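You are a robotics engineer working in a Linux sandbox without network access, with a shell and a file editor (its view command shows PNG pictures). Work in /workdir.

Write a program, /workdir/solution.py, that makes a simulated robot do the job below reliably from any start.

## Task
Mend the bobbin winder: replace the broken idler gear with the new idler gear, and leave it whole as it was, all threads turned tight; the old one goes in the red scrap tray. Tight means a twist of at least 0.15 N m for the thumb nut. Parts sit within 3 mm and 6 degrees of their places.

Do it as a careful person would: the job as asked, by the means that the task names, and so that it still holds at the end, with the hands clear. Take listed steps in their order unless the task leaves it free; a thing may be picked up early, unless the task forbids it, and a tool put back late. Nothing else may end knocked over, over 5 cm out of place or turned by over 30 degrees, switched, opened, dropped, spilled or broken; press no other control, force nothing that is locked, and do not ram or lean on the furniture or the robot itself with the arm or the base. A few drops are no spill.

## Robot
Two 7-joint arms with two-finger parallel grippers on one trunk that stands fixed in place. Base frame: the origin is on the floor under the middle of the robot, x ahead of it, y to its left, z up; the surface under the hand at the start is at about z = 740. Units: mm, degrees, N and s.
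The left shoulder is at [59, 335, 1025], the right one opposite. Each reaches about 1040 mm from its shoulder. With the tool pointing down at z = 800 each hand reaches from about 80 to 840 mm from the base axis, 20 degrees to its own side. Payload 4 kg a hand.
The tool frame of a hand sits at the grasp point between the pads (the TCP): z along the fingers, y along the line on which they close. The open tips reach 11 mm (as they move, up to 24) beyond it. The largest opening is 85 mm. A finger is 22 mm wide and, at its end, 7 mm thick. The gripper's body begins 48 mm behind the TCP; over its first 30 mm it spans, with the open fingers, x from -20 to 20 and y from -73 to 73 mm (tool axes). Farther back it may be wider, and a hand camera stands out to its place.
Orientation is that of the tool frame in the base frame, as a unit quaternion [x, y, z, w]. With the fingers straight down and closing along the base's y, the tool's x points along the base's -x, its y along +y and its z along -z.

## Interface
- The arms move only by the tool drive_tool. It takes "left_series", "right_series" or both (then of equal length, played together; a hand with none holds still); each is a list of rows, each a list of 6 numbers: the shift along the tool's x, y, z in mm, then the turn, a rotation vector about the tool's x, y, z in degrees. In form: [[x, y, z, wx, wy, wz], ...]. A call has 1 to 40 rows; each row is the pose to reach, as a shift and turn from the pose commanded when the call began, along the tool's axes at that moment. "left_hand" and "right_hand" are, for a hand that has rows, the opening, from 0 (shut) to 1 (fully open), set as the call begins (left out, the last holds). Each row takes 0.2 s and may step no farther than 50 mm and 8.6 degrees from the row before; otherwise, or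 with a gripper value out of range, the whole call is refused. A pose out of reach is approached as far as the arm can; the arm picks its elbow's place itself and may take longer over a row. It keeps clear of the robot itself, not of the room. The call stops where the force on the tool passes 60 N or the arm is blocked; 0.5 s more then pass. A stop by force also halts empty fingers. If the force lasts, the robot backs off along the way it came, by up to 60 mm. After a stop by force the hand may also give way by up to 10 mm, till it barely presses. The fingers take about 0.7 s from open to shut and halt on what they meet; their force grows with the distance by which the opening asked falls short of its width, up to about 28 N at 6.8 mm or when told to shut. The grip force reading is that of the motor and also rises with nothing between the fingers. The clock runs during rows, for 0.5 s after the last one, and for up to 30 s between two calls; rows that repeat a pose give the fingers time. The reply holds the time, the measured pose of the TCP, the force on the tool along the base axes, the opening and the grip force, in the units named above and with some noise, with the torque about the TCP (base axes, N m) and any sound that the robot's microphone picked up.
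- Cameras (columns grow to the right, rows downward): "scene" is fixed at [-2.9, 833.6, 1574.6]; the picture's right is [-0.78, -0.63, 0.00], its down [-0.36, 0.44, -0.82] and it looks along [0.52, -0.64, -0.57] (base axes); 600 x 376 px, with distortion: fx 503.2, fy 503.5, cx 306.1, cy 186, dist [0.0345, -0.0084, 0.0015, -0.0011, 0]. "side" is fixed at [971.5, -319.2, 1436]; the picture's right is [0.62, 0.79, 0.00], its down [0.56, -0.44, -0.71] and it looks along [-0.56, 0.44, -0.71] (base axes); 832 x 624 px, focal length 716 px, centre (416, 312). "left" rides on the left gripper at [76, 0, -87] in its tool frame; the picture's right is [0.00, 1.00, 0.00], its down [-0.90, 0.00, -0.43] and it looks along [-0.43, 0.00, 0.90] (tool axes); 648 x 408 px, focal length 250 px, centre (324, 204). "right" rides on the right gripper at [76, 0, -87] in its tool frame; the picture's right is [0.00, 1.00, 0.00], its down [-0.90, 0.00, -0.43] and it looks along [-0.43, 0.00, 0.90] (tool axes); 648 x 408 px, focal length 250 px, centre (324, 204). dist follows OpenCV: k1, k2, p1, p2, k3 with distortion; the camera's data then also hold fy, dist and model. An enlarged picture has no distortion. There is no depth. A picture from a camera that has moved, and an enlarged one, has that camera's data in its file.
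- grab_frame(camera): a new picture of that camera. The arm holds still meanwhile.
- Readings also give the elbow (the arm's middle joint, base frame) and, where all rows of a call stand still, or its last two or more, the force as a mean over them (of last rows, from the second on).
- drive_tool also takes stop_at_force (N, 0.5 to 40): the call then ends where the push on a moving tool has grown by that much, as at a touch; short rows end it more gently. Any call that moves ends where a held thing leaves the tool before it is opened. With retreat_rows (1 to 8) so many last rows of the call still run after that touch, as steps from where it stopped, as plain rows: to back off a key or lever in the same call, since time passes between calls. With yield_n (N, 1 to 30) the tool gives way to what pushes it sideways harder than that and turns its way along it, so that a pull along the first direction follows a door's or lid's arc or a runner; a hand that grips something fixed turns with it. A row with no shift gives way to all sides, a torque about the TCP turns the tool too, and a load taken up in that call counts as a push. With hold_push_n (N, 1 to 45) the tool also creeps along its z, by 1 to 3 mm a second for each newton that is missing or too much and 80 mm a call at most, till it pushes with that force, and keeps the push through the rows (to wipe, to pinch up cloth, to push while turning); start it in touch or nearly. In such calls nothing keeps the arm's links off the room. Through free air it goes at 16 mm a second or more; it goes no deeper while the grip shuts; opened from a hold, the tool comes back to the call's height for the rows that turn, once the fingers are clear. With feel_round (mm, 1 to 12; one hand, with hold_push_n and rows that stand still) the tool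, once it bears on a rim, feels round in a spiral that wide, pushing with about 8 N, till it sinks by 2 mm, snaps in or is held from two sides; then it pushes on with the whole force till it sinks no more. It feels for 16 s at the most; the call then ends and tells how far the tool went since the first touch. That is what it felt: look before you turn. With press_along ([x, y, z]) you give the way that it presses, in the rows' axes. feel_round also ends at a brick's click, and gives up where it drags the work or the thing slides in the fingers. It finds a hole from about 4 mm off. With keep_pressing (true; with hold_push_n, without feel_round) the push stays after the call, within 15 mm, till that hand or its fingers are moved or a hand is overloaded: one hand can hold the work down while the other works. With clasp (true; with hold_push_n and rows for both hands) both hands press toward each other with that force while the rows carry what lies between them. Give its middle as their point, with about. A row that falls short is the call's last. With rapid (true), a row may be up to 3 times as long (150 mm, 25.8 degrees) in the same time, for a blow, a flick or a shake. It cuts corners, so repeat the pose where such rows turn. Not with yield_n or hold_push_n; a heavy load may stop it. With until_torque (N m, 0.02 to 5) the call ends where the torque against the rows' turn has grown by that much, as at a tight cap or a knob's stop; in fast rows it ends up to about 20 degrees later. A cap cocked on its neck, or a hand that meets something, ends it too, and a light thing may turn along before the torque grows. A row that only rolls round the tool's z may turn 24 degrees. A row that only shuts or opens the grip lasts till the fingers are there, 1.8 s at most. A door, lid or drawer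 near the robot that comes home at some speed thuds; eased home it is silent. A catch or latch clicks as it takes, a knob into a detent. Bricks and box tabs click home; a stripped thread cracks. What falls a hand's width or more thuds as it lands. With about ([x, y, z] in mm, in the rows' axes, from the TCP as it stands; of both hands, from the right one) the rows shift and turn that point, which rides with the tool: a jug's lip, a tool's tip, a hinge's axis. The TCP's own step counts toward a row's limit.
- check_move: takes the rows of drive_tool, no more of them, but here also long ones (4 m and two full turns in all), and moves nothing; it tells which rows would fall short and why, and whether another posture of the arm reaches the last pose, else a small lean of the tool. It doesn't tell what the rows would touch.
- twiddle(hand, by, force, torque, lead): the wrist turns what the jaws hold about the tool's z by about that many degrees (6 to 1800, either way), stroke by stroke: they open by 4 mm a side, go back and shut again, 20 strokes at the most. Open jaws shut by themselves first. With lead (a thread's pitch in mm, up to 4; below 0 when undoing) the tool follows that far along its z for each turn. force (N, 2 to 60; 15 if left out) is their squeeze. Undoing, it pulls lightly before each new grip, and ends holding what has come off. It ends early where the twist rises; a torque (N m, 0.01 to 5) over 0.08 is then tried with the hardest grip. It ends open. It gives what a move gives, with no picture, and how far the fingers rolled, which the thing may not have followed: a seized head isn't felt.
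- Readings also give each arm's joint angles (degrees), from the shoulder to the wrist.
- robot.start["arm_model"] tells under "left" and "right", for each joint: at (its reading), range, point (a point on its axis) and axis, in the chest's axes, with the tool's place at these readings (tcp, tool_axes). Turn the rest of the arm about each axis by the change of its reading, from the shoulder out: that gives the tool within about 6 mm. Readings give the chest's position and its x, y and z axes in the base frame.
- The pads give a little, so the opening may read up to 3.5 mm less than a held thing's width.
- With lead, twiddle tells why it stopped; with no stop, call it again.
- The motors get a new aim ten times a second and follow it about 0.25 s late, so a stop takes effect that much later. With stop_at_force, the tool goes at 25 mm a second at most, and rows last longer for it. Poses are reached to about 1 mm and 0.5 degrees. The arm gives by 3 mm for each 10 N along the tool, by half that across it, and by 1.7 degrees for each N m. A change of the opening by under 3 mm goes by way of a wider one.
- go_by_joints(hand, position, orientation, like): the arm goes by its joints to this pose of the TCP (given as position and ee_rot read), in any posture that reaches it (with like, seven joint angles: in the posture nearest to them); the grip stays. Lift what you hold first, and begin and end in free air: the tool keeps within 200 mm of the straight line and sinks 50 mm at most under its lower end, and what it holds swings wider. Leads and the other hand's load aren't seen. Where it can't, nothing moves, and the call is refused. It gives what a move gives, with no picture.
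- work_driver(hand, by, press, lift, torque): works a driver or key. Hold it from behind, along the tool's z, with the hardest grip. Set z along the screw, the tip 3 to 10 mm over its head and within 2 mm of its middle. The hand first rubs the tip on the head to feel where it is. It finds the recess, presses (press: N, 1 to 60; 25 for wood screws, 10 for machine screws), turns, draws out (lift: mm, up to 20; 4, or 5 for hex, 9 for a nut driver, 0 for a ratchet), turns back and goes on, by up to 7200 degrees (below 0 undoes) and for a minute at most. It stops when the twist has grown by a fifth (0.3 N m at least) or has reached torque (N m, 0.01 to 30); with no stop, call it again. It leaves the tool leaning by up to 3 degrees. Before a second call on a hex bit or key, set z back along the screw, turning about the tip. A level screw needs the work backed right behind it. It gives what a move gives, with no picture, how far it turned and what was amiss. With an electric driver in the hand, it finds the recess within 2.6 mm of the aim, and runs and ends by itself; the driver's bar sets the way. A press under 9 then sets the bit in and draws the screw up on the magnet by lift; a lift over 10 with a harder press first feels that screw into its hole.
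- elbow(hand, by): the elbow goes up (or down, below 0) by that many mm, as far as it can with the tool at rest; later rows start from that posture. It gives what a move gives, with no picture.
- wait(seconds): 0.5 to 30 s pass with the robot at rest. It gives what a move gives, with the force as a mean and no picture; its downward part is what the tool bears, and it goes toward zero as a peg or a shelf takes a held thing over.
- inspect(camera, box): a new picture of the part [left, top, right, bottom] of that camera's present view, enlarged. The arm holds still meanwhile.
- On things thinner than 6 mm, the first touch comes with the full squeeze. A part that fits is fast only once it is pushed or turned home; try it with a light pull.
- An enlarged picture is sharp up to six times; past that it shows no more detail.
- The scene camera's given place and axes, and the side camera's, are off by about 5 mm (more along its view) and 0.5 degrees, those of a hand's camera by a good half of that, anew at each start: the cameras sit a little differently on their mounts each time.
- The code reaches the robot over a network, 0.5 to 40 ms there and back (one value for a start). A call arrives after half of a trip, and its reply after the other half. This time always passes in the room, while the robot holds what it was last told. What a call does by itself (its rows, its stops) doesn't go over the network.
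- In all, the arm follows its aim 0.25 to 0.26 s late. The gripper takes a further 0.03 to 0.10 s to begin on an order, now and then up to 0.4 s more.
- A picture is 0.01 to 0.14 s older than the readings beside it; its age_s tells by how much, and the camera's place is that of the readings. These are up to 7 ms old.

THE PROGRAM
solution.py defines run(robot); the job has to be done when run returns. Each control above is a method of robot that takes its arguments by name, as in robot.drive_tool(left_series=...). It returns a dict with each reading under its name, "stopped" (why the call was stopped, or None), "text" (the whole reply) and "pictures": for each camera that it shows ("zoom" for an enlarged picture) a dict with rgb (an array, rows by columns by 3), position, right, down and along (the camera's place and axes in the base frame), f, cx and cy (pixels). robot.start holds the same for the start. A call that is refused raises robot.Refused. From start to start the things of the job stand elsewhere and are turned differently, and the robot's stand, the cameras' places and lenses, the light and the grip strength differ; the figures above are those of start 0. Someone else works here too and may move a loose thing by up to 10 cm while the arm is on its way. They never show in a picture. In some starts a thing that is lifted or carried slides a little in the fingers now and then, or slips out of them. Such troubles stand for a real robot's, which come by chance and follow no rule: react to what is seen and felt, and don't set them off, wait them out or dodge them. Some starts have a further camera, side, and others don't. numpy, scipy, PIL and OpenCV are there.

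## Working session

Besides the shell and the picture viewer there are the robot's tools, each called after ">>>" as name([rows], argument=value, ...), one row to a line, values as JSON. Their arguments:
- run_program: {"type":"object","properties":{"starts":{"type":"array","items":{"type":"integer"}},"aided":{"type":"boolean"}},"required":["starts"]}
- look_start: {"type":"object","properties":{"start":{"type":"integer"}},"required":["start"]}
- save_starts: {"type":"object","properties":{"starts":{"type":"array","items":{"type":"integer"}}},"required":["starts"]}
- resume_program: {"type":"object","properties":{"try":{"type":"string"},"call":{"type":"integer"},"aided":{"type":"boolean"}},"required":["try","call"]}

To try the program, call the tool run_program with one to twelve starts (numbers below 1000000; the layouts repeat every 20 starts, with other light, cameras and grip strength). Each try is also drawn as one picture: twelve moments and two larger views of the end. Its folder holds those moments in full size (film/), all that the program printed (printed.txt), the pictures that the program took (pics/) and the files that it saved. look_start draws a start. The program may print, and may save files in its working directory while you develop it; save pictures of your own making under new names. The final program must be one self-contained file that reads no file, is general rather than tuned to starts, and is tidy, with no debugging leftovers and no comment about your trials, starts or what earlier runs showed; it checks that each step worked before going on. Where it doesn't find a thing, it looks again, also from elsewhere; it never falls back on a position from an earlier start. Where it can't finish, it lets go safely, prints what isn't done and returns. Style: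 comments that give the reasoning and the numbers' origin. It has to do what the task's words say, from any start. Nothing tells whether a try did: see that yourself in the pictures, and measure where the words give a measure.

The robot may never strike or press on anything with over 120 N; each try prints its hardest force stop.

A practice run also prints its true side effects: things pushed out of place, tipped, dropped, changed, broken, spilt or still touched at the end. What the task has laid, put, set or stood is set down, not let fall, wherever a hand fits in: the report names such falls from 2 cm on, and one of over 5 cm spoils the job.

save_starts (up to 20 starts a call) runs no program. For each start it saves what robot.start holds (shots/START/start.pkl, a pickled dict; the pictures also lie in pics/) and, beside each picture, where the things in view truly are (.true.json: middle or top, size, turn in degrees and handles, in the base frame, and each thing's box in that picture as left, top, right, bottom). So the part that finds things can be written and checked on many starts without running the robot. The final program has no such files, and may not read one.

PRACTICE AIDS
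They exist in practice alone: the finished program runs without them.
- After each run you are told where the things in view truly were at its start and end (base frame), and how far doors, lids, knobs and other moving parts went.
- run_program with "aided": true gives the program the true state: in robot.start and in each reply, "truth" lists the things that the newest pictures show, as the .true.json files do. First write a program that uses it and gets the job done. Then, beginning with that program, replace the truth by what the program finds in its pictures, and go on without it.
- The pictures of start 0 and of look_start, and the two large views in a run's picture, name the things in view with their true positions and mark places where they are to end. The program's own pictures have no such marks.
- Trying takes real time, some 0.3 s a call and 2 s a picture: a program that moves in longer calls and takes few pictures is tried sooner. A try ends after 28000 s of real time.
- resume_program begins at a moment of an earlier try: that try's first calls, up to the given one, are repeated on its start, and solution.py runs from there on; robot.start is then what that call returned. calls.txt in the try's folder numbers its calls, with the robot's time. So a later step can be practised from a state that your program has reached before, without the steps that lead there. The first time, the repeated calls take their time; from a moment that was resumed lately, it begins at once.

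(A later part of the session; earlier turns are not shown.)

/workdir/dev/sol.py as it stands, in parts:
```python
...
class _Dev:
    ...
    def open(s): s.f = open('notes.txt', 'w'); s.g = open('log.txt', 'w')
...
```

```bash
cd /workdir; grep -n "table\|calibrated" runs/032_start210/notes.txt | head -3 | cut -c1-200; awk '$1>=236 && $1<=256' runs/032_start210/notes.txt | cut -c1-210; python3 - <<'E'
import json
L=[json.loads(l) for l in open('/workdir/runs/032_start210/log.txt')]
for d in L[243:253]:
    r=d['r']; print(d['n'],d['call'],r.get('left_position'),r.get('left_opening'),r.get('left_contact_force'),[(t['centre'],t['foot_top_z']) for t in r.get('truth',[]) if 'plate' in t['name']])
E
grep -h "in hand bridge\|gripped at bridge" runs/02[68]*/notes.txt | cut -c1-150
```

```text
14:10 12.9 table 740.21
21:16 20.1 calibrated 3 (459.1 140.9 740.2 | -91.4 t0.0) share 0.83 mount [-0.82, 0.16, 6.63, 0.14, 0.08, 0.04]
237 408.1    fit 49 PLATE pic 55 (415.4 420.4 756.2 | -58.4 t0.0) score 0.86 d [-0.23, 0.27, -0.0]
237 408.1   set down bridge plate (415.4 420.4 756.2 | -58.4 t0.0)
237 408.1       truth [('bridge plate', [416.0, 419.0, 760.0], -58.0, 0, [756.0, 764.0])]
237 408.1 TROUBLE the bridge plate needs a new grip
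237 408.1       truth [('bridge plate', [416.0, 419.0, 760.0], -58.0, 0, [756.0, 764.0])]
238 410.5   travel (400.0 130.0 1110.0 | 121.6 t180.0) 9 top 1110.0
239 413.3       aim error [3.06, -0.5, -0.43]
240 419.2 unwound left [400.4, 130.4, 1110.4] [2.9, 14.2, -36.2, 81.2, 8.4, 87.4, 141.4]
240 419.2    chose (415.4 420.4 771.8 | 121.6 t180.0) margin 10
240 419.2   travel (415.4 420.4 816.8 | 121.6 t180.0) 10 top 1081.19
242 422.2    fit 50 PLATE pic 56 (415.3 420.5 756.2 | -58.4 t0.0) score 0.86 d [-0.12, 0.12, -0.0]
242 422.2   take bridge plate (415.3 420.5 756.2 | -58.4 t0.0) 
242 422.2       truth [('bobbin winder bed', [458.0, 140.0, 773.0], -91.0, 0, [740.0, 806.0]), ('bridge plate', [416.0, 419.0, 760.0], -58.0, 0, [756.0, 764.0])]
246 427.1    settled 2 [-0.84, 0.09, -0.63, -0.04, 0.16, -0.42]
247 428.3   gripped 25.9 38.4 [-0.3, 0.0, -0.2]
248 428.3    fit 51 PLATE pic 57 (415.1 420.4 756.1 | -58.8 t0.0) score 0.72 d [0.1, -0.11, 0.08]
248 428.3    gripped at bridge plate share 0.72 change [0.1, -0.11, 0.08, 0.0, 0.0, 0.43] local (-0.5 -0.1 14.9 | -180.0 t179.9)
248 428.3       truth [('bridge plate', [416.0, 419.0, 760.0], -59.0, 0, [756.0, 764.0])]
249 430.0   travel (457.7 141.4 853.5 | 88.6 t179.9) 14 top 856.17
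251 434.5    fit 52 BED+ pic 58 (457.7 141.4 740.2 | -91.4 t0.0) score 0.55 d [-0.15, 0.42, -0.0]
252 434.5    fit 53 PLATE pic 59 (458.4 141.5 835.3 | -91.3 t0.3) score 0.98 d [0.29, -0.01, 2.14]
252 434.5    in hand bridge plate moved 2.68 before 0.84 share 0.98 change [0.3, -0.01, 2.13, -0.01, 0.14, -0.0]
252 434.5       truth [('bridge plate', [458.0, 140.0, 841.0], -91.0, 0, [837.0, 845.0])]
252 434.5    chose (414.8 420.3 773.3 | 120.5 t179.8) margin 24
252 434.5   travel (414.8 420.3 809.6 | 120.5 t179.8) 14 top 856.19
254 438.8    fit 54 TRAY pic 60 (414.8 420.5 740.2 | 90.6 t0.0) score 0.66 d [0.11, -0.08, 0.0]
254 438.8   travel (414.9 420.2 799.6 | 120.5 t179.8) 3 top 812.89
256 440.4    fit 55 PLATE pic 61 (414.3 419.6 783.2 | -59.6 t0.2) score 0.96 d [0.01, 0.07, 0.06]
256 440.4    in hand bridge plate moved 0.13 before 0.96 share 0.96 change [0.01, 0.07, 0.06, -0.01, 0.03, 0.04]
256 440.4       truth [('bridge plate', [415.0, 418.0, 789.0], -60.0, 0, [785.0, 793.0])]
244 drive_tool [414.7, 420.5, 771.2] 34.7 [-0.9, -0.2, 0.4] [([416.0, 419.0, 760.0], [756.0, 764.0])]
245 drive_tool [415.5, 420.9, 771.2] 34.7 [-0.2, 0.4, -0.5] [([416.0, 419.0, 760.0], [756.0, 764.0])]
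246 drive_tool [416.0, 419.6, 771.1] 34.7 [1.2, -0.5, -1.0] [([416.0, 419.0, 760.0], [756.0, 764.0])]
247 drive_tool [415.5, 419.5, 771.0] 25.9 [-0.3, 0.0, -0.2] [([416.0, 419.0, 760.0], [756.0, 764.0])]
248 inspect None None None [([416.0, 419.0, 760.0], [756.0, 764.0])]
249 drive_tool [415.5, 419.9, 783.9] 25.9 [0.2, 0.0, -0.2] [([416.0, 419.0, 773.0], [769.0, 777.0])]
250 drive_tool [458.5, 140.9, 852.3] 25.9 [-0.3, -0.8, -0.9] [([458.0, 140.0, 841.0], [837.0, 845.0])]
251 inspect None None None [([458.0, 140.0, 841.0], [837.0, 845.0])]
252 inspect None None None [([458.0, 140.0, 841.0], [837.0, 845.0])]
253 drive_tool [415.6, 419.3, 810.3] 25.9 [0.3, -0.4, -0.5] [([416.0, 419.0, 799.0], [795.0, 804.0])]
177 330.4    gripped at bridge plate share 0.93 change [-0.12, 0.14, -0.06, -0.0, 0.07, 0.06] local (0.1 0.1 16.1 | 179.8 t179.7)
182 338.6    in hand bridge plate moved 0.27 before 0.98 share 0.98 change [-0.09, 0.07, -0.25, 0.0, 0.2, 0.02]
219 392.1    gripped at bridge plate share 0.92 change [-0.72, 0.23, 0.04, 0.0, 0.04, -0.32] local (-0.3 0.2 14.2 | -179.9 t179.8)
223 397.2    in hand bridge plate moved 1.21 before 0.89 share 0.93 change [0.08, -0.08, 0.72, -0.01, 0.28, -0.02]
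175 309.0    gripped at bridge plate share 0.88 change [0.4, -0.13, 0.05, -0.0, 0.13, -0.07] local (0.4 -0.1 16.6 | 179.9 t179.8)
180 317.2    in hand bridge plate moved 0.56 before 0.98 share 0.99 change [-0.04, 0.0, 0.7, -0.03, -0.11, -0.05]
220 375.4    gripped at bridge plate share 0.85 change [-0.09, -0.16, 0.07, -0.0, -0.01, -0.28] local (0.1 -0.2 15.5 | 179.6 t179.6)
224 380.6    in hand bridge plate moved 1.06 before 0.88 share 0.96 change [0.08, 0.02, 0.93, -0.02, 0.01, 0.02]
175 319.4    gripped at bridge plate share 0.95 change [-0.1, -0.01, 0.0, 0.0, 0.19, -0.01] local (0.1 -0.0 15.7 | 180.0 t179.7)
180 327.8    in hand bridge plate moved 0.24 before 0.99 share 0.98 change [-0.02, 0.05, 0.14, -0.02, 0.06, 0.01]
218 382.6    gripped at bridge plate share 0.98 change [-0.07, -0.03, 0.08, -0.0, 0.26, -0.02] local (-1.7 -0.0 20.9 | 179.9 t155.7)
222 388.1    in hand bridge plate moved 0.31 before 0.97 share 0.98 change [-0.2, 0.02, 0.43, 0.01, -0.14, -0.17]
177 326.8    gripped at bridge plate share 0.93 change [-0.0, -0.13, 0.01, -0.0, 0.07, 0.08] local (-0.1 -0.1 15.1 | 179.8 t179.9)
182 335.8    in hand bridge plate moved 0.41 before 0.9 share 0.92 change [0.01, -0.01, 0.27, -0.01, 0.08, 0.01]
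227 401.6    gripped at bridge plate share 0.93 change [-0.3, -0.12, 0.03, -0.0, 0.01, -0.18] local (-1.3 -0.1 16.2 | -179.8 t179.9)
231 407.4    in hand bridge plate moved 0.67 before 0.9 share 0.91 change [0.06, 0.04, 0.48, -0.01, 0.07, -0.07]
176 315.3    gripped at bridge plate share 0.93 change [-0.26, -0.36, -0.01, 0.0, 0.1, -0.25] local (0.1 -0.4 15.4 | 180.0 t179.9)
181 324.5    in hand bridge plate moved 0.39 before 0.97 share 0.97 change [-0.05, 0.08, 0.09, 0.0, 0.11, -0.14]
224 383.6    gripped at bridge plate share 0.93 change [0.16, -0.3, 0.1, -0.0, 0.25, -0.23] local (-0.3 -0.3 16.1 | 179.7 t180.0)
228 389.8    in hand bridge plate moved 0.59 before 0.97 share 0.97 change [0.07, -0.04, 0.58, 0.0, -0.07, 0.08]
173 300.9    gripped at bridge plate share 0.91 change [-0.08, 0.27, -0.01, -0.0, 0.14, -0.08] local (0.1 0.3 17.4 | 179.8 t179.7)
178 308.8    in hand bridge plate moved 0.19 before 0.99 share 0.99 change [-0.05, 0.0, 0.12, -0.01, 0.06, -0.02]
216 364.3    gripped at bridge plate share 0.95 change [-0.0, 0.24, 0.06, 0.0, 0.12, -0.22] local (0.1 0.2 16.2 | -180.0 t179.6)
220 369.5    in hand bridge plate moved 0.99 before 0.94 share 0.97 change [0.05, 0.02, 0.31, -0.0, 0.43, 0.0]
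176 329.5    gripped at bridge plate share 0.87 change [-0.18, -0.05, 0.04, 0.0, 0.1, -0.03] local (-0.5 -0.1 16.9 | 179.8 t179.7)
181 339.0    in hand bridge plate moved 1.45 before 0.91 share 0.98 change [0.06, 0.02, 0.91, -0.0, 0.32, 0.05]
223 397.1    gripped at bridge plate share 0.95 change [-0.39, 0.0, 0.02, -0.0, 0.08, 0.05] local (-0.4 0.0 15.3 | 180.0 t179.5)
227 403.5    in hand bridge plate moved 0.27 before 0.87 share 0.86 change [0.03, 0.01, 0.1, -0.01, -0.06, 0.15]
```

```bash
cd /workdir; wc src/*; cat src/e_job.py
```

```text
  252  1419 10324 src/a_shapes.py
  260  1801 14298 src/b_vision.py
  131   693  5993 src/c_arm.py
  479  3444 26279 src/d_bench.py
  675  4041 34870 src/e_job.py
   66   625  5283 src/z_dev.py
 1863 12023 97047 total


# ---------------------------------------------------------------- the job

# From 370 mm over the table the camera sees all that the arm can reach. The joint angles are
# the elbow-up posture there, and the right arm waits beside its shoulder, out of the way.
OVERVIEW, OVERVIEW_JOINTS = downward((400, 130, 1110), 0), (3, 14, -37, 82, 9, 87, 140)
RIGHT_REST, RIGHT_JOINTS = downward((330, -420, 1130), -90), (-17, 10, 0, 92, 0, 80, 100)
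LOOKOUTS = [OVERVIEW, downward((400, 130, 1110), 180), downward((400, 380, 1080), 90), downward((440, -60, 1050), 90)]
# From this far back a part lies in the middle of the picture, clear of the fingers.
BACK = 45.
# A nut rides on its thread's start 6 mm over its seat: six turns of 1 mm pitch, or 24 strokes.
# In a stroke of 90 degrees the open fingers keep 8 mm from the spindle, which stands 32 mm from a stud.
THREAD, STROKE, STROKES = 6., 90., 24
# Well over the 0.15 N m that the task asks for, and under the 0.28 at which a weak grip slips on a nut.
TIGHT = .23
# A touch. The loose winder starts to slide at 5 N, so guarded moves stop short of that.
TOUCH = 3.


class Job:
    """The steps of the repair. One that goes wrong raises Trouble and is tried again from what is then seen."""

    def __init__(self, robot):
        self.arm, self.right = Arm(robot, 'left'), Arm(robot, 'right')
        self.camera = Camera(robot, self.arm)
        self.bench = Bench(self.arm, self.camera)
        self.front = None
        # Poses that the hand has failed to get to in the present step, and is not to try again.
        self.failed = []

    def steps(self):
        bench = self.bench
        first, second = bench.nuts
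        return [('find the things', self.survey),
                ('take off the crank', lambda: self.transfer(bench.crank, self.put_aside)),
                ('take off the first nut', lambda: self.transfer(first, self.put_aside)),
                ('take off the second nut', lambda: self.transfer(second, self.put_aside)),
                ('take off the bridge plate', lambda: self.transfer(bench.plate, self.put_aside)),
                ('put the broken gear in the tray', lambda: self.transfer(bench.old, self.scrap)),
                ('fit the new gear', lambda: self.transfer(bench.new, self.mount)),
                ('put the bridge plate back', lambda: self.transfer(bench.plate, self.mount)),
                ('put the first nut back', lambda: self.transfer(first, self.mount)),
                ('turn the first nut tight', lambda: self.persist(first, self.tighten, 4)),
                ('put the second nut back', lambda: self.transfer(second, self.mount)),
                ('turn the second nut tight', lambda: self.persist(second, self.tighten, 4)),
                ('put the crank back', lambda: self.transfer(bench.crank, self.mount))]

    def persist(self, part, attempt, tries):
        """Repeat an attempt with a part till it goes through, each time from wherever the part then is."""
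        arm = self.arm
        self.failed.clear()
        for _ in range(tries):
            try:
                return attempt(part)
            except Trouble as trouble:
                print(f'{trouble}; going on from there')
                DEV.note('TROUBLE', trouble); DEV.truth(part.name.split()[-1])  #DEV
                if not self.held:
                    back = arm.aim @ shift(z=-25)
                    arm.follow([back, shift(z=35) @ back], step=15, pause=3, opening=arm.opening + GAP)
                    # What lies askew rolls or topples at a touch.
                    part.astray |= part.awkward
                if not self.held or isinstance(trouble, Short):
                    self.relax()
        raise Stuck(f'the {part.name} is still not right after {tries} attempts')

    def transfer(self, part, deliver):
        """Bring a part to its place. One that has fallen askew is first laid down the right way up."""
        def attempt(part):
            if self.held is not part:
                self.take(part)
            (self.put_aside if part.awkward else deliver)(part)
        self.persist(part, attempt, 14)

    # ---- getting about

    @property
    def held(self):
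        return next((thing for thing in self.bench.things if thing.carrier is self.arm), None)

    def load(self, opening):
        """Points on the hand and on what it holds, in tool axes."""
        points = [hand_points(opening)]
        if self.held:
            points.append(apply(self.held.local, self.held.shape.skin))
        return np.vstack(points)

    @staticmethod
    def clearance(pose, points, heights):
        points = apply(pose, points)
        return (points[:, 2] - heights[tuple(cells_of(points).T)]).min()

    def travel(self, goal, opening=None):
        """Go to a pose over all that is in the way; a part is carried low and gently."""
        arm, start = self.arm, self.arm.aim
        margin = self.held.sag if self.held else 20
        pace = dict(step=25, swing=8) if self.held else dict(step=45, swing=20, rapid=True)
        way = [start, *arm.between(start, goal, pace['step'], pace['swing'])]
        heights, points = self.bench.heights(margin), self.load(max(arm.opening, opening or 0))
        least = np.array([pose[2, 3] + margin - self.clearance(pose, points, heights) for pose in way])
        # The arm lags and cuts corners, so it rises a row early and sinks a row late.
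        least = maximum_filter1d(least, 3)
        way = [shift(z=max(0, z - pose[2, 3])) @ pose for pose, z in zip(way, least)] + [goal]
        way = [pose for last, pose in zip([start, *way], way) if not np.allclose(last, pose, atol=1e-3)]
        DEV.note('  travel', DEV.pose(goal), len(way), 'top', max(p[2, 3] for p in way + [goal]))  #DEV
        # Two still rows let the arm come to rest.
        stopped = arm.follow([*way, goal, goal], opening=opening, **pace)
        self.check_grip()
        if stopped or apart(arm.pose, goal) > 8:
            self.failed += [goal, goal @ shift(z=BACK)]
            raise Short(f'the hand fell short of its goal ({stopped})')

    def relax(self):
        """Go back to the easy posture; slanted moves may flip the wrist or swing the elbow round."""
        arm = self.arm
        with suppress(Trouble):
            self.travel(downward(OVERVIEW[:3, 3], arm.yaw(arm.pose)))
        # Going by the joints, the tool may sink 50 mm and its load swing wide.
        if arm.pose[2, 3] > self.bench.table + 250:
            arm.unwind(OVERVIEW, OVERVIEW_JOINTS)

    def check_grip(self):
        part = self.held
        # Nothing that the fingers hold is thinner than the plate's 8 mm.
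        if part and self.arm.opening < 5:
            part.put(part.pose)
            part.astray = True
            raise Trouble(f'the {part.name} has left the fingers')

    def choose(self, options, points, margins, *but):
        """The cheapest of some (cost, tool pose) in reach, with the widest of the margins round points on the tool."""
        arm = self.arm
        options = [pose for _, pose in sorted(options, key=lambda option: option[0] + 3 * arm.cramp(option[1]))
                   if arm.reaches(pose) and arm.reaches(pose @ shift(z=-BACK))]
        for margin in margins:
            heights = self.bench.heights(margin, *but)
            for pose in options:
                if self.clearance(pose, points, heights) < -.5 or any(alike(pose, bad, 50, 10) for bad in self.failed):
                    continue
                if arm.manages(pose):
                    DEV.note('   chose', DEV.pose(pose), 'margin', margin)  #DEV
                    return pose
                self.failed.append(pose)
        return None

    def swing(self, pose):
        """A small cost for turning the hand to a pose and for nearing the last joint's stop."""
        yaw = self.arm.yaw(pose)
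        return .05 * abs(yaw - self.arm.yaw(self.arm.pose)) + .03 * abs(yaw - self.arm.easy_yaw(pose[:3, 3]))

    # ---- finding things

    def survey(self):
        """Find the things, measure the table's height and the camera's mount, and find them better."""
        self.right.unwind(RIGHT_REST, RIGHT_JOINTS)
        self.arm.unwind(OVERVIEW, OVERVIEW_JOINTS)
        self.camera.balance()
        loose = self.bench.tray, self.bench.dish, self.bench.new
        self.scan(self.bench.bed, *loose)
        self.touch_table()
        self.calibrate()
        self.travel(OVERVIEW)
        self.scan(*loose)

    def scan(self, *things):
        bench = self.bench
        view = self.camera.look()
        bench.map_leaflet(view)
        missing = [thing for thing in things if not bench.spot(thing, view)]
        for thing in missing:
            self.find(thing)
        # The floor has the table's colour, so nothing is laid nearer than something already stands.
        self.front = min(apply(thing.pose, thing.shape.points)[:, 0].min() for thing in bench.known())
        DEV.note('survey', [(t.name, DEV.pose(t.pose)) for t in (bench.bed, bench.tray, bench.dish, bench.new)], 'front', self.front); DEV.truth('bed', 'tray', 'dish', 'idler')  #DEV

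    def places_near(self, here):
        """Places on the table round a point, with a cost that grows with the distance."""
        return [(.2 * norm(place - here), place) for place in grid(span(240, 20), span(240, 20)) + here
                if place[0] > self.front + 25]

    def touch_table(self):
        """Feel the table's height with the shut fingertips, on a bare spot near the winder."""
        arm, bench = self.arm, self.bench
        level = bench.table + fingertips(0)
        spots = [(cost, (*place, level)) for cost, place in self.places_near(bench.bed.pose[:2, 3])]
        pose = self.choose([(cost, downward(spot, arm.easy_yaw(spot) - 100)) for cost, spot in spots],
                           hand_points(0), (30, 20))
        if pose is None:
            return
        self.travel(shift(z=20) @ pose, 0)
        if not arm.rise(-40, step=2, stop_at_force=TOUCH):
            raise Stuck("the table isn't felt at its height")
        bench.table = arm.pose[2, 3] - fingertips(0)
        DEV.note('table', bench.table)  #DEV
        for thing in (bench.bed, bench.tray, bench.dish, bench.new):
            thing.put(rested(thing.pose, thing.shape, bench.table))

    def find(self, thing):
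        """Search for a thing that stands upright, first from high over where the hand is and then from elsewhere."""
        here = self.arm.aim
        for lookout in (shift(z=max(0, self.bench.table + 250 - here[2, 3])) @ here, *LOOKOUTS):
            if self.arm.reaches(lookout):
                self.travel(lookout)
                if self.bench.spot(thing, self.camera.look()):
                    return
        raise Trouble(f"the {thing.name} isn't to be seen")

    def circle(self, place, backs, look):
        """Pictures of a place with the open hand turned three ways, from the first distance that will do."""
        arm, views = self.arm, []
        axis = np.cross(arm.outward(place), (0, 0, 1))
        for side in (-110, 0, 110):
            options = [(abs(lean) + rank, shift(*place) @ turn(*axis * lean)
                        @ downward((0, 0, 0), arm.easy_yaw(place) + side + more) @ shift(-10, 0, -back))
                       for lean in (0, 15, -15, 30) for rank, back in enumerate(backs) for more in (0, -20, 20)]
            pose = self.choose(options, hand_points(FULL_OPENING), (20,))
            if pose is not None:
                try:
                    self.travel(pose, FULL_OPENING)
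                    views.append(look())
                except Short:
                    self.relax()
        return views if len(views) > 1 else []

    def hunt(self, part):
        """Search for a part that may have fallen and lie any way up: where it was last, then round about."""
        bench = self.bench
        part.astray = True
        # The winder stands loose, so it may have been shifted too.
        self.travel(OVERVIEW)
        self.find(bench.bed)
        last = part.pose[:2, 3]
        size = part.shape.radius + norm(part.shape.middle - part.mark[0]) + 10
        for away in ((0, 0), (0, 200), (0, -200), (-160, 0), (200, 0)):
            near = np.r_[last + away, bench.table + 30]
            wide = self.circle(near, (130, 160, 100), self.camera.look)
            places = bench.marks(part, wide, near) if wide else []
            DEV.marks(bench, part, wide, near, places)  #DEV
            for place in places[:3]:
                box = grid(*[(-size, size)] * 3) + place
                close = self.circle(place, (90, 110, 130), lambda: self.camera.look(box))
                if close and bench.tumbled(part, close, place):
                    return
        raise Stuck(f'the {part.name} is nowhere to be seen')

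    def calibrate(self):
        """Measure how the camera sits on the hand, from views of the bed with the hand turned three ways."""
        bench, bed = self.bench, self.bench.bed
        # The plate's top edge lies 32 mm over the bed's, which tells the camera's tilt from its shift.
        rough = bench.laden(bed)
        fine = Shape(rough.solids, [(apply(bench.plate.seat, PLATE.rims[0][0]), 1)])
        for _ in range(3):
            middle = apply(bed.pose, (0, 0, BED_TOP))
            views = self.circle(middle, (120, 150, 180), lambda: bench.look_at(BED, bed.pose, 12))
            if views:
                # The mount is off by some 3 mm and 0.3 degrees, says the robot's description.
                # The teal edge can't be mistaken for another, so it is fitted first, from far off.
                pose, _ = refine(views, rough, bed.pose, RESTING, bench.others(bed),
                                 mount=(4, 4, 4, 0, 0, 0), reaches=(16, 12, 8, 5, 3, 2))
                pose, share = refine(views, fine, pose, RESTING, bench.others(bed),
                                     mount=(3, 3, 3, .3, .3, .3), reaches=(2, 1.5, 1, .6, .4))
                DEV.note('calibrated', len(views), DEV.pose(pose), 'share', share, 'mount', as_row(self.camera.error))  #DEV
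                if share > bed.sure:
                    bed.put(pose)
                    return
            self.camera.error = np.eye(4)
            self.travel(OVERVIEW)
            self.find(bed)
        raise Stuck("the camera's mount can't be measured")

    def sight(self, thing):
        """Make sure where a thing is. False if it has moved, so that the hand has to come to it anew."""
        believed = thing.pose
        if self.bench.check(thing):
            return apart(thing.pose, believed) < 5
        self.find(thing)
        return False

    # ---- taking parts

    def on_pin(self, part):
        if part.carrier is not self.bench.bed:
            return False
        off = inv(part.seat) @ part.local
< truncated lines 294-386 >
...    part.local[1, 3] = 0
        bench.measure_grip(part)
        self.lift(part, mounted)

    def lift(self, part, mounted):
        """Lift a part clear of all round it, gently in case it is caught."""
        arm, bed = self.arm, self.bench.bed.pose
        beside = not mounted and self.bench.support(part.pose[:2, 3], part)[0] is self.bench.bed
        clear = shift(z=max(5, 12 - self.clearance(part.pose, part.shape.skin, self.bench.heights(4)))) @ arm.aim
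        if mounted and part is self.bench.crank:
            # It is snapped on. Pulled slowly, it comes off and leaves the winder standing.
            arm.rise(8, step=1)
        for _ in range(4):
            stopped = arm.follow([clear], step=3, stop_at_force=2 * TOUCH)
            self.check_grip()
            if not stopped:
                return
            if beside:
                # Only the plate and the gears overhang, so it is drawn away from their row.
                aside = shift(*bed[:3, 1] * math.copysign(12, apply(inv(bed), arm.pose[:3, 3])[1]))
                arm.follow([shift(z=-1) @ aside @ arm.aim], step=3, stop_at_force=TOUCH)
                clear = aside @ clear
        self.let_go(part, part.pose, None)
        part.astray = True
        raise Trouble(f"the {part.name} doesn't come free")

    # ---- the nuts' threads

    def roll(self, angle, press=0., **options):
        """Shut the fingers, then roll about the tool's axis; above 0 is clockwise from above."""
        return self.arm.drive([[0, 0, press, 0, 0, angle * k / 4] for k in range(5)], 0, **options)

    def reach_for_nut(self, nut, way):
        """Put the fingers round a nut where a stroke begins: midway through it they close across the row of pins."""
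        place = self.grip_on_bed(nut)[:3, 3]
        easy = self.arm.easy_yaw(place)
        start = downward(place, easy + wrap(heading(self.bench.bed.pose) - easy, 180) + way * STROKE / 2)
        self.travel(start @ shift(z=-BACK))
        self.reach_for(start)
        return start

    def go_back(self, nut, start):
        """Open the fingers and roll back to where a stroke begins."""
        self.arm.follow([start], swing=23, pause=1, opening=nut.open, rapid=True)

    def undo(self, nut):
        """Unscrew a nut till a light pull lifts it. The hand keeps its height while the nut rises."""
        arm, bed = self.arm, self.bench.bed
        start = self.reach_for_nut(nut, -1)
        # The pads lose a little of each stroke, so the first pull is tried two strokes late.
        for stroke in range(1, 2 * STROKES):
            self.roll(-STROKE)
            DEV.note('   undo', stroke, arm.read('position'), arm.read('contact_force'), arm.opening)  #DEV
            if arm.opening < nut.width - 5:
                raise Trouble('the fingers missed the nut')
            if stroke > STROKES and stroke % 4 == 2:
                level = arm.pose[2, 3]
                if not arm.rise(4, step=1, stop_at_force=TOUCH + 1):
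                    nut.put(bed.pose @ nut.seat @ shift(z=THREAD + arm.pose[2, 3] - level), bed)
                    nut.strokes = 0
                    return
            self.go_back(nut, start)
        raise Stuck("a thumb nut doesn't come off its stud")

    def snug(self):
        """Turn a nut on in small steps, for one stroke at the most. True once it is tight.

        A moving wrist feels its own jerks too, so only the twist that lasts at rest is counted.
        """
        arm, twists = self.arm, []
        arm.set_fingers(0)
        for _ in range(round(STROKE / 4)):
            arm.drive([[0, 0, 0, 0, 0, 4]] * 2)
            twists.append(arm.read('wrist_torque')[2])
            DEV.note('   snug', heading(arm.pose), twists[-1], arm.opening, arm.read('contact_force')); DEV.truth('nut', 'bed')  #DEV
            # One reading scatters by 0.02 N m, so three are averaged.
            if sum(twists[-3:]) / 3 > TIGHT:
                print(f'A thumb nut holds a twist of {max(twists[-3:]):.2f} N m.')
                return True
        return False

    def tighten(self, nut):
        """Screw a nut down till the wrist feels it tight and it is seen on the plate."""
        arm = self.arm
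        view = self.approach(nut)[0] @ shift(z=-BACK)
        if not self.on_pin(nut):
            self.transfer(nut, self.mount)
            raise Trouble('a thumb nut had to be put on again')
        start = self.reach_for_nut(nut, 1)
        met = tight = False
        for _ in range(STROKES + 6):
            nut.strokes += 1
            if met or nut.strokes > STROKES:
                met, tight = False, self.snug()
            else:
                # The nut sinks by 0.25 mm a stroke; a little more keeps it on its thread.
                met = self.roll(STROKE, .6, until_torque=1.2 * TIGHT)
                DEV.note('   screw', nut.strokes, arm.read('position'), arm.read('contact_force'), arm.read('wrist_torque'), arm.opening)  #DEV
            if tight:
                break
            self.go_back(nut, start)
        arm.rise(BACK, pause=3, opening=nut.open)
        DEV.note('   confirm', tight); DEV.truth('nut', 'bed')  #DEV
        self.travel(view)
        if not tight or not self.seen_down(nut):
            raise Trouble("a thumb nut isn't tight yet")

    # ---- putting parts down

    def lower(self, goal, force=TOUCH):
        """Go straight down till the part touches; returns how far over the goal that was."""
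        self.arm.follow([shift(z=-8) @ goal], step=2, stop_at_force=force)
        self.check_grip()
        DEV.note('   lowered', (self.arm.pose - goal)[:3, 3])  #DEV
        return self.arm.pose[2, 3] - goal[2, 3]

    def let_go(self, part, pose, carrier):
        self.arm.follow([self.arm.aim @ shift(z=-BACK)] * 2, step=15, pause=3, opening=self.arm.opening + GAP)
        part.put(pose, carrier)

    def set_down(self, part, goal, carrier=None):
        """Set a part down with the tool at the goal, and see where it has come to lie."""
        floor = apply(goal @ part.local, part.shape.points)[:, 2].min() if carrier else self.bench.table
        self.travel(shift(z=part.sag) @ goal)
        if not part.awkward and self.bench.has_slid(part):
            raise Trouble(f'the {part.name} has slid in the fingers')
        self.lower(goal)
        self.let_go(part, rested(part.levelled(part.pose), part.shape, floor), carrier)
        if part.awkward:
            raise Trouble(f'the {part.name} was laid down for a better grip')
        if not self.bench.check(part) and not self.bench.spot(part, self.camera.look()):
            part.astray = True
            raise Trouble(f"the {part.name} doesn't lie where it was set down")
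        DEV.note('  set down', part.name, DEV.pose(part.pose)); DEV.truth(part.name.split()[-1])  #DEV

    def laid(self, pose, then):
        """An option for laying a part down with the tool at a pose; its cost looks to the next grip's pose too."""
        arm = self.arm
        easy = (arm.reaches(then) and arm.reaches(then @ shift(z=-BACK)) and not arm.cramp(then)
                and abs(arm.yaw(then) - arm.easy_yaw(then[:3, 3])) < 130)
        # The hand leans best to its sides; toward or from the shoulder its wrist may have to flip.
        radial = sum(abs(way[:3, 2] @ arm.outward(way[:3, 3])) for way in (pose, then) if slant(way) > 35)
        return self.swing(pose) + 100 * (not easy) + 30 * radial, pose

    def put_aside(self, part):
        if part is self.bench.plate:
            self.lay_on_dish(part)
        else:
            self.park(part)

    def park(self, part):
        """Lay a part on the nearest bit of table with room to spare, as near upright as the grip allows."""
        grip, opening, options = inv(part.local), self.arm.opening + GAP, []
        points = self.load(opening)
        lie = part.lies[part.landings(grip, opening).argmin()]
        lie = shift(z=self.bench.table - apply(lie @ grip, points)[:, 2].min()) @ lie
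        # An upright round part can be taken again from any side; else the next grip needs room too.
        anyhow = part.round and part.off_rest(lie) < RIGHTS_ITSELF
        then, width = (lie @ grip, part.width) if anyhow else part.next_grip(lie)
        step = inv(lie @ grip) @ then
        for angle in range(0, 360, 30):
            turned = turn(z=heading(self.arm.pose) - heading(lie @ grip) + angle) @ lie @ grip
            for far, place in self.places_near(part.pose[:2, 3]):
                cost, pose = self.laid(shift(*place) @ turned, shift(*place) @ turned @ step)
                options.append((far + cost, pose))
        later = apply(step, hand_points(width + GAP))
        later = later[apply(lie @ grip, later)[:, 2] > self.bench.table]
        pose = self.choose(options, np.vstack([points, later]), (24, 12))
        if pose is None:
            raise Stuck(f'there is no room to lay the {part.name} down')
        DEV.note('   park', 'off rest', part.off_rest(lie), 'slant', slant(pose), 'failed', len(self.failed))  #DEV
        self.set_down(part, pose)

    def over(self, holder, part, plan):
        """Carry a part over a tray and make sure that is still there; returns the pose planned."""
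        for _ in range(5):
            pose = plan()
            if pose is None:
                return None
            self.travel(shift(z=part.sag + 10) @ pose)
            believed = holder.pose
            if self.sight(holder):
                return shift(*(holder.pose - believed)[:3, 3]) @ pose
        raise Trouble(f"the {holder.name} doesn't stay where it is seen")

    def lay_on_dish(self, plate):
        """Lay the plate across the dish's rim, where the fingers can get a deep grip on it again."""
        dish = self.bench.dish

        def plan():
            lies = [dish.pose @ shift(z=TRAY_RIM) @ turn(z=yaw) for yaw in range(0, 360, 15)]
            options = [self.laid(lie @ inv(plate.local), lie @ plate.usual_grip(plate.yaw)) for lie in lies]
            return self.choose(options, self.load(plate.open), (24, 14, 8), dish)
        pose = self.over(dish, plate, plan)
        if pose is None:
            self.park(plate)
        else:
            self.set_down(plate, pose, dish)

    def scrap(self, gear):
        """Set the broken gear down in the tray, leaning the hand outward if that is far off."""
        tray = self.bench.tray

        def plan():
            axis, options = np.cross(self.arm.outward(tray.pose[:3, 3]), (0, 0, 1)), []
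            # The tray's floor is 100 by 80 and the gear 45 across.
            for x, y, yaw, lean in grid((-18, 0, 18), (-9, 0, 9), range(0, 360, 30), range(0, 31, 6)):
                lying = moved_to(turn(*axis * lean) @ turn(z=yaw), apply(tray.pose, (x, y, 0)))
                pose = rested(lying, GEAR, self.bench.table + TRAY_FLOOR) @ inv(gear.local)
                options.append((3 * lean + .5 * math.hypot(x, y) + self.swing(pose), pose))
            return self.choose(options, self.load(gear.open), (10, 4), tray)
        pose = self.over(tray, gear, plan)
        if pose is None:
            raise Stuck('the red tray is out of reach')
        self.set_down(gear, pose, tray)
        if gear.carrier is not tray:
            raise Trouble('the broken gear lies beside the tray')

    def seated(self, part):
        """The tool's pose that brings the held part to its seat, or a nut to its thread's start."""
        bench = self.bench
        seat = bench.bed.pose @ part.seat @ shift(z=THREAD if part in bench.nuts else 0)
        if part.round:
            spare = wrap(heading(bench.bed.pose) + part.yaw - heading(seat @ inv(part.local)))
            seat = seat @ turn(z=part.period * round(spare / part.period))
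        return seat @ inv(part.local)

    def mount(self, part):
        """Slide a part onto its pin, and see that it has gone all the way down."""
        arm, bench = self.arm, self.bench
        rest = part.seat[2, 3] + (THREAD if part in bench.nuts else 0)
        for attempt in range(5):
            # The spindle, the highest pin, ends at 72.
            self.travel(shift(z=72 + part.sag - rest) @ self.seated(part))
            if not self.sight(bench.bed):
                continue
            if bench.has_slid(part) or attempt == 3:
                self.put_aside(part)
                raise Trouble(f'the {part.name} needs a new grip')
            goal = self.seated(part)
            above = shift(z=part.pin + 2.5 - rest) @ goal
            arm.follow([above], step=5, stop_at_force=TOUCH)
            arm.settle(above)
            DEV.truth(part.name.split()[-1], 'bed')  #DEV
            short = self.lower(goal)
            if short > 2:
                # A firmer push lets the pin's chamfer draw in what is up to 1 mm off.
                short = self.lower(goal, 3 * TOUCH)
            if short > 2:
                arm.drive([np.zeros(6)] * 2, hold_push_n=8, feel_round=4)
                DEV.note('   felt', (arm.pose - goal)[:3, 3], arm.reply['text'][-200:].split('\n')[-1])  #DEV
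                self.check_grip()
                short = arm.pose[2, 3] - goal[2, 3]
            if -5 < short < 2:
                break
            if attempt == 1:
                self.find(bench.bed)
        else:
            raise Trouble(f"the {part.name} doesn't go onto its pin")
        if part is bench.crank:
            arm.rise(-5, step=1, stop_at_force=8)
        self.let_go(part, goal @ part.local, bench.bed)
        if not self.seen_down(part, rest - part.seat[2, 3]):
            raise Trouble(f"the {part.name} isn't seen on its seat")

    def seen_down(self, part, rest=0.):
        """Whether a part is seen on its pin, no higher than it should be. Such heights are good to 2 mm."""
        height = self.bench.height_on_pin(part) if self.bench.check(self.bench.bed) else None
        DEV.note('  mounted', part.name, height, DEV.pose(part.local)); DEV.truth(part.name.split()[-1], 'bed')  #DEV
        return height is not None and height < rest + 2.6

    def withdraw(self):
        """Set down what the hand still holds, and leave the hand clear of everything."""
        arm = self.arm
        if self.held:
            with suppress(Trouble, Stuck):
                self.park(self.held)
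        if self.held:
            arm.rise(-150, step=3, stop_at_force=TOUCH)
        arm.rise(max(0, self.bench.table + 220 - arm.pose[2, 3]), pause=3, opening=arm.opening + GAP)


def run(robot):
    robot = DEV.wrap(robot)  #DEV
    job = Job(robot)
    steps = job.steps()
    try:
        while steps:
            DEV.note('STEP', steps[0][0])  #DEV
            steps[0][1]()
            steps.pop(0)
        print('The bobbin winder is mended.')
    except Exception as why:
        # Whatever has ended the job, the hand still has to let go and get clear.
        print(f'Stopped: {why}. Not done: ' + ', '.join(name for name, _ in steps) + '.')
        import traceback; DEV.note('STOPPED', traceback.format_exc())  #DEV
    job.withdraw()
    DEV.note('END'); DEV.close()  #DEV
```

```bash
cd /workdir; sed -n 288,392p src/e_job.py
```

```text
    def grip_on_bed(self, part):
        """The tool's pose for a part on its pin. A nut is met where it will be once it is free."""
        bench = self.bench
        seat = bench.bed.pose @ part.seat @ shift(z=THREAD if part in bench.nuts else 0)
        place = apply(seat, (0, 0, part.tips + fingertips(part.width)))
        return downward(place, heading(bench.bed.pose if part.round else seat) + part.yaw)

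    def grip_on_table(self, part):
        """The tool's pose for a loose part and the part's width there; the usual grip if that can be had."""
        def pick(grips, width, margins):
            options = [(cost + self.swing(part.pose @ grip), part.pose @ grip) for cost, grip in grips]
            return self.choose(options, hand_points(width + GAP), margins, part)

        pose = pick(part.usual_grips(), part.width, (10, 4, 2)) if part.off_rest(part.pose) < 1 else None
        part.awkward = pose is None
        if not part.awkward:
            return pose, part.width
        grips = [(pick(part.other_grips(part.pose, middle, width), width, (8, 3)), width)
                 for middle, width in part.handles]
        grips = [(pose, width) for pose, width in grips if pose is not None]
        DEV.note('   other grips', [(w, DEV.pose(p), as_row(inv(part.pose) @ p).round().tolist(), round(part.landings(inv(part.pose) @ p, w + GAP).min())) for p, w in grips], 'failed', len(self.failed))  #DEV
        if not grips:
            raise Stuck(f'the {part.name} lies where the fingers have no room')
        return min(grips, key=lambda grip: part.landings(inv(part.pose) @ grip[0], grip[1] + GAP).min())

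    def approach(self, part):
        """Bring the open hand over a part and measure where it is; returns the grip's pose and width."""
        bench = self.bench
        if part.astray and norm((part.pose - bench.bed.pose @ part.seat)[:2, 3]) < 10:
            # Lost from over its pin, it has most likely dropped back on that.
            part.put(bench.bed.pose @ part.seat, bench.bed)
        for _ in range(5):
            if part.astray:
                self.hunt(part)
            if self.on_pin(part):
                self.travel(self.grip_on_bed(part) @ shift(z=-BACK), part.open)
                if self.sight(bench.bed):
                    if bench.height_on_pin(part) is not None:
                        self.note_seat(part)
                        return self.grip_on_bed(part), part.width
                    part.astray = True
            else:
                (aim, width), believed = self.grip_on_table(part), part.pose
                self.travel(aim @ shift(z=-BACK), width + GAP)
                # What lies askew may not show from here, but it has just been measured from three sides.
                if not bench.check(part) and not part.awkward:
                    part.astray = not bench.spot(part, self.camera.look())
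                elif apart(part.pose, believed) < 7:
                    change = shift(*(part.pose - believed)[:3, 3]) if part.round else part.pose @ inv(believed)
                    return change @ aim, width
        raise Trouble(f"the {part.name} doesn't stay where it is seen")

    def note_seat(self, part):
        """The crank is to go back turned as it was at first, and the new gear's teeth where the old were."""
        bench = self.bench
        if part in (bench.crank, bench.old) and not part.taken:
            part.seat = moved_to(part.local, part.seat[:3, 3])
            bench.new.seat = bench.old.seat
        part.taken, part.awkward = True, False

    def reach_for(self, grip):
        """Put the open fingers round a part, stopping if they meet anything."""
        arm = self.arm
        if not arm.follow([grip @ shift(z=-30), grip], step=5, stop_at_force=2 * TOUCH):
            arm.settle(grip)
        elif apart(arm.pose, grip) < 3.5:
            # That is deep enough; the tips have met what the part lies on.
            arm.rise(1.5)
        else:
            self.failed.append(grip)
            raise Trouble('the fingers met something on their way down')

    def take(self, part):
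        bench, arm = self.bench, self.arm
        (grip, width), mounted = self.approach(part), self.on_pin(part)
        DEV.note('  take', part.name, DEV.pose(part.pose), 'awkward' * part.awkward); DEV.truth(part.name.split()[-1], 'bed')  #DEV
        if mounted and part in bench.nuts:
            self.undo(part)
        else:
            self.reach_for(grip)
        arm.set_fingers(0)
        DEV.note('  gripped', arm.opening, arm.read('grasp_force'), arm.read('contact_force'))  #DEV
        # The pads give, so the opening may read 3.5 mm less than the part's width.
        if not -5 < arm.opening - width < 4:
            self.failed.append(grip)
            raise Trouble(f'the fingers missed the {part.name}')
        part.put(part.pose, arm)
        if not part.awkward:
            # The pads push the part to the middle between them.
            part.local[1, 3] = 0
        bench.measure_grip(part)
        self.lift(part, mounted)

    def lift(self, part, mounted):
        """Lift a part clear of all round it, gently in case it is caught."""
        arm, bed = self.arm, self.bench.bed.pose
        beside = not mounted and self.bench.support(part.pose[:2, 3], part)[0] is self.bench.bed
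        clear = shift(z=max(5, 12 - self.clearance(part.pose, part.shape.skin, self.bench.heights(4)))) @ arm.aim
        if mounted and part is self.bench.crank:
            # It is snapped on. Pulled slowly, it comes off and leaves the winder standing.
            arm.rise(8, step=1)
        for _ in range(4):
            stopped = arm.follow([clear], step=3, stop_at_force=2 * TOUCH)
            self.check_grip()
```

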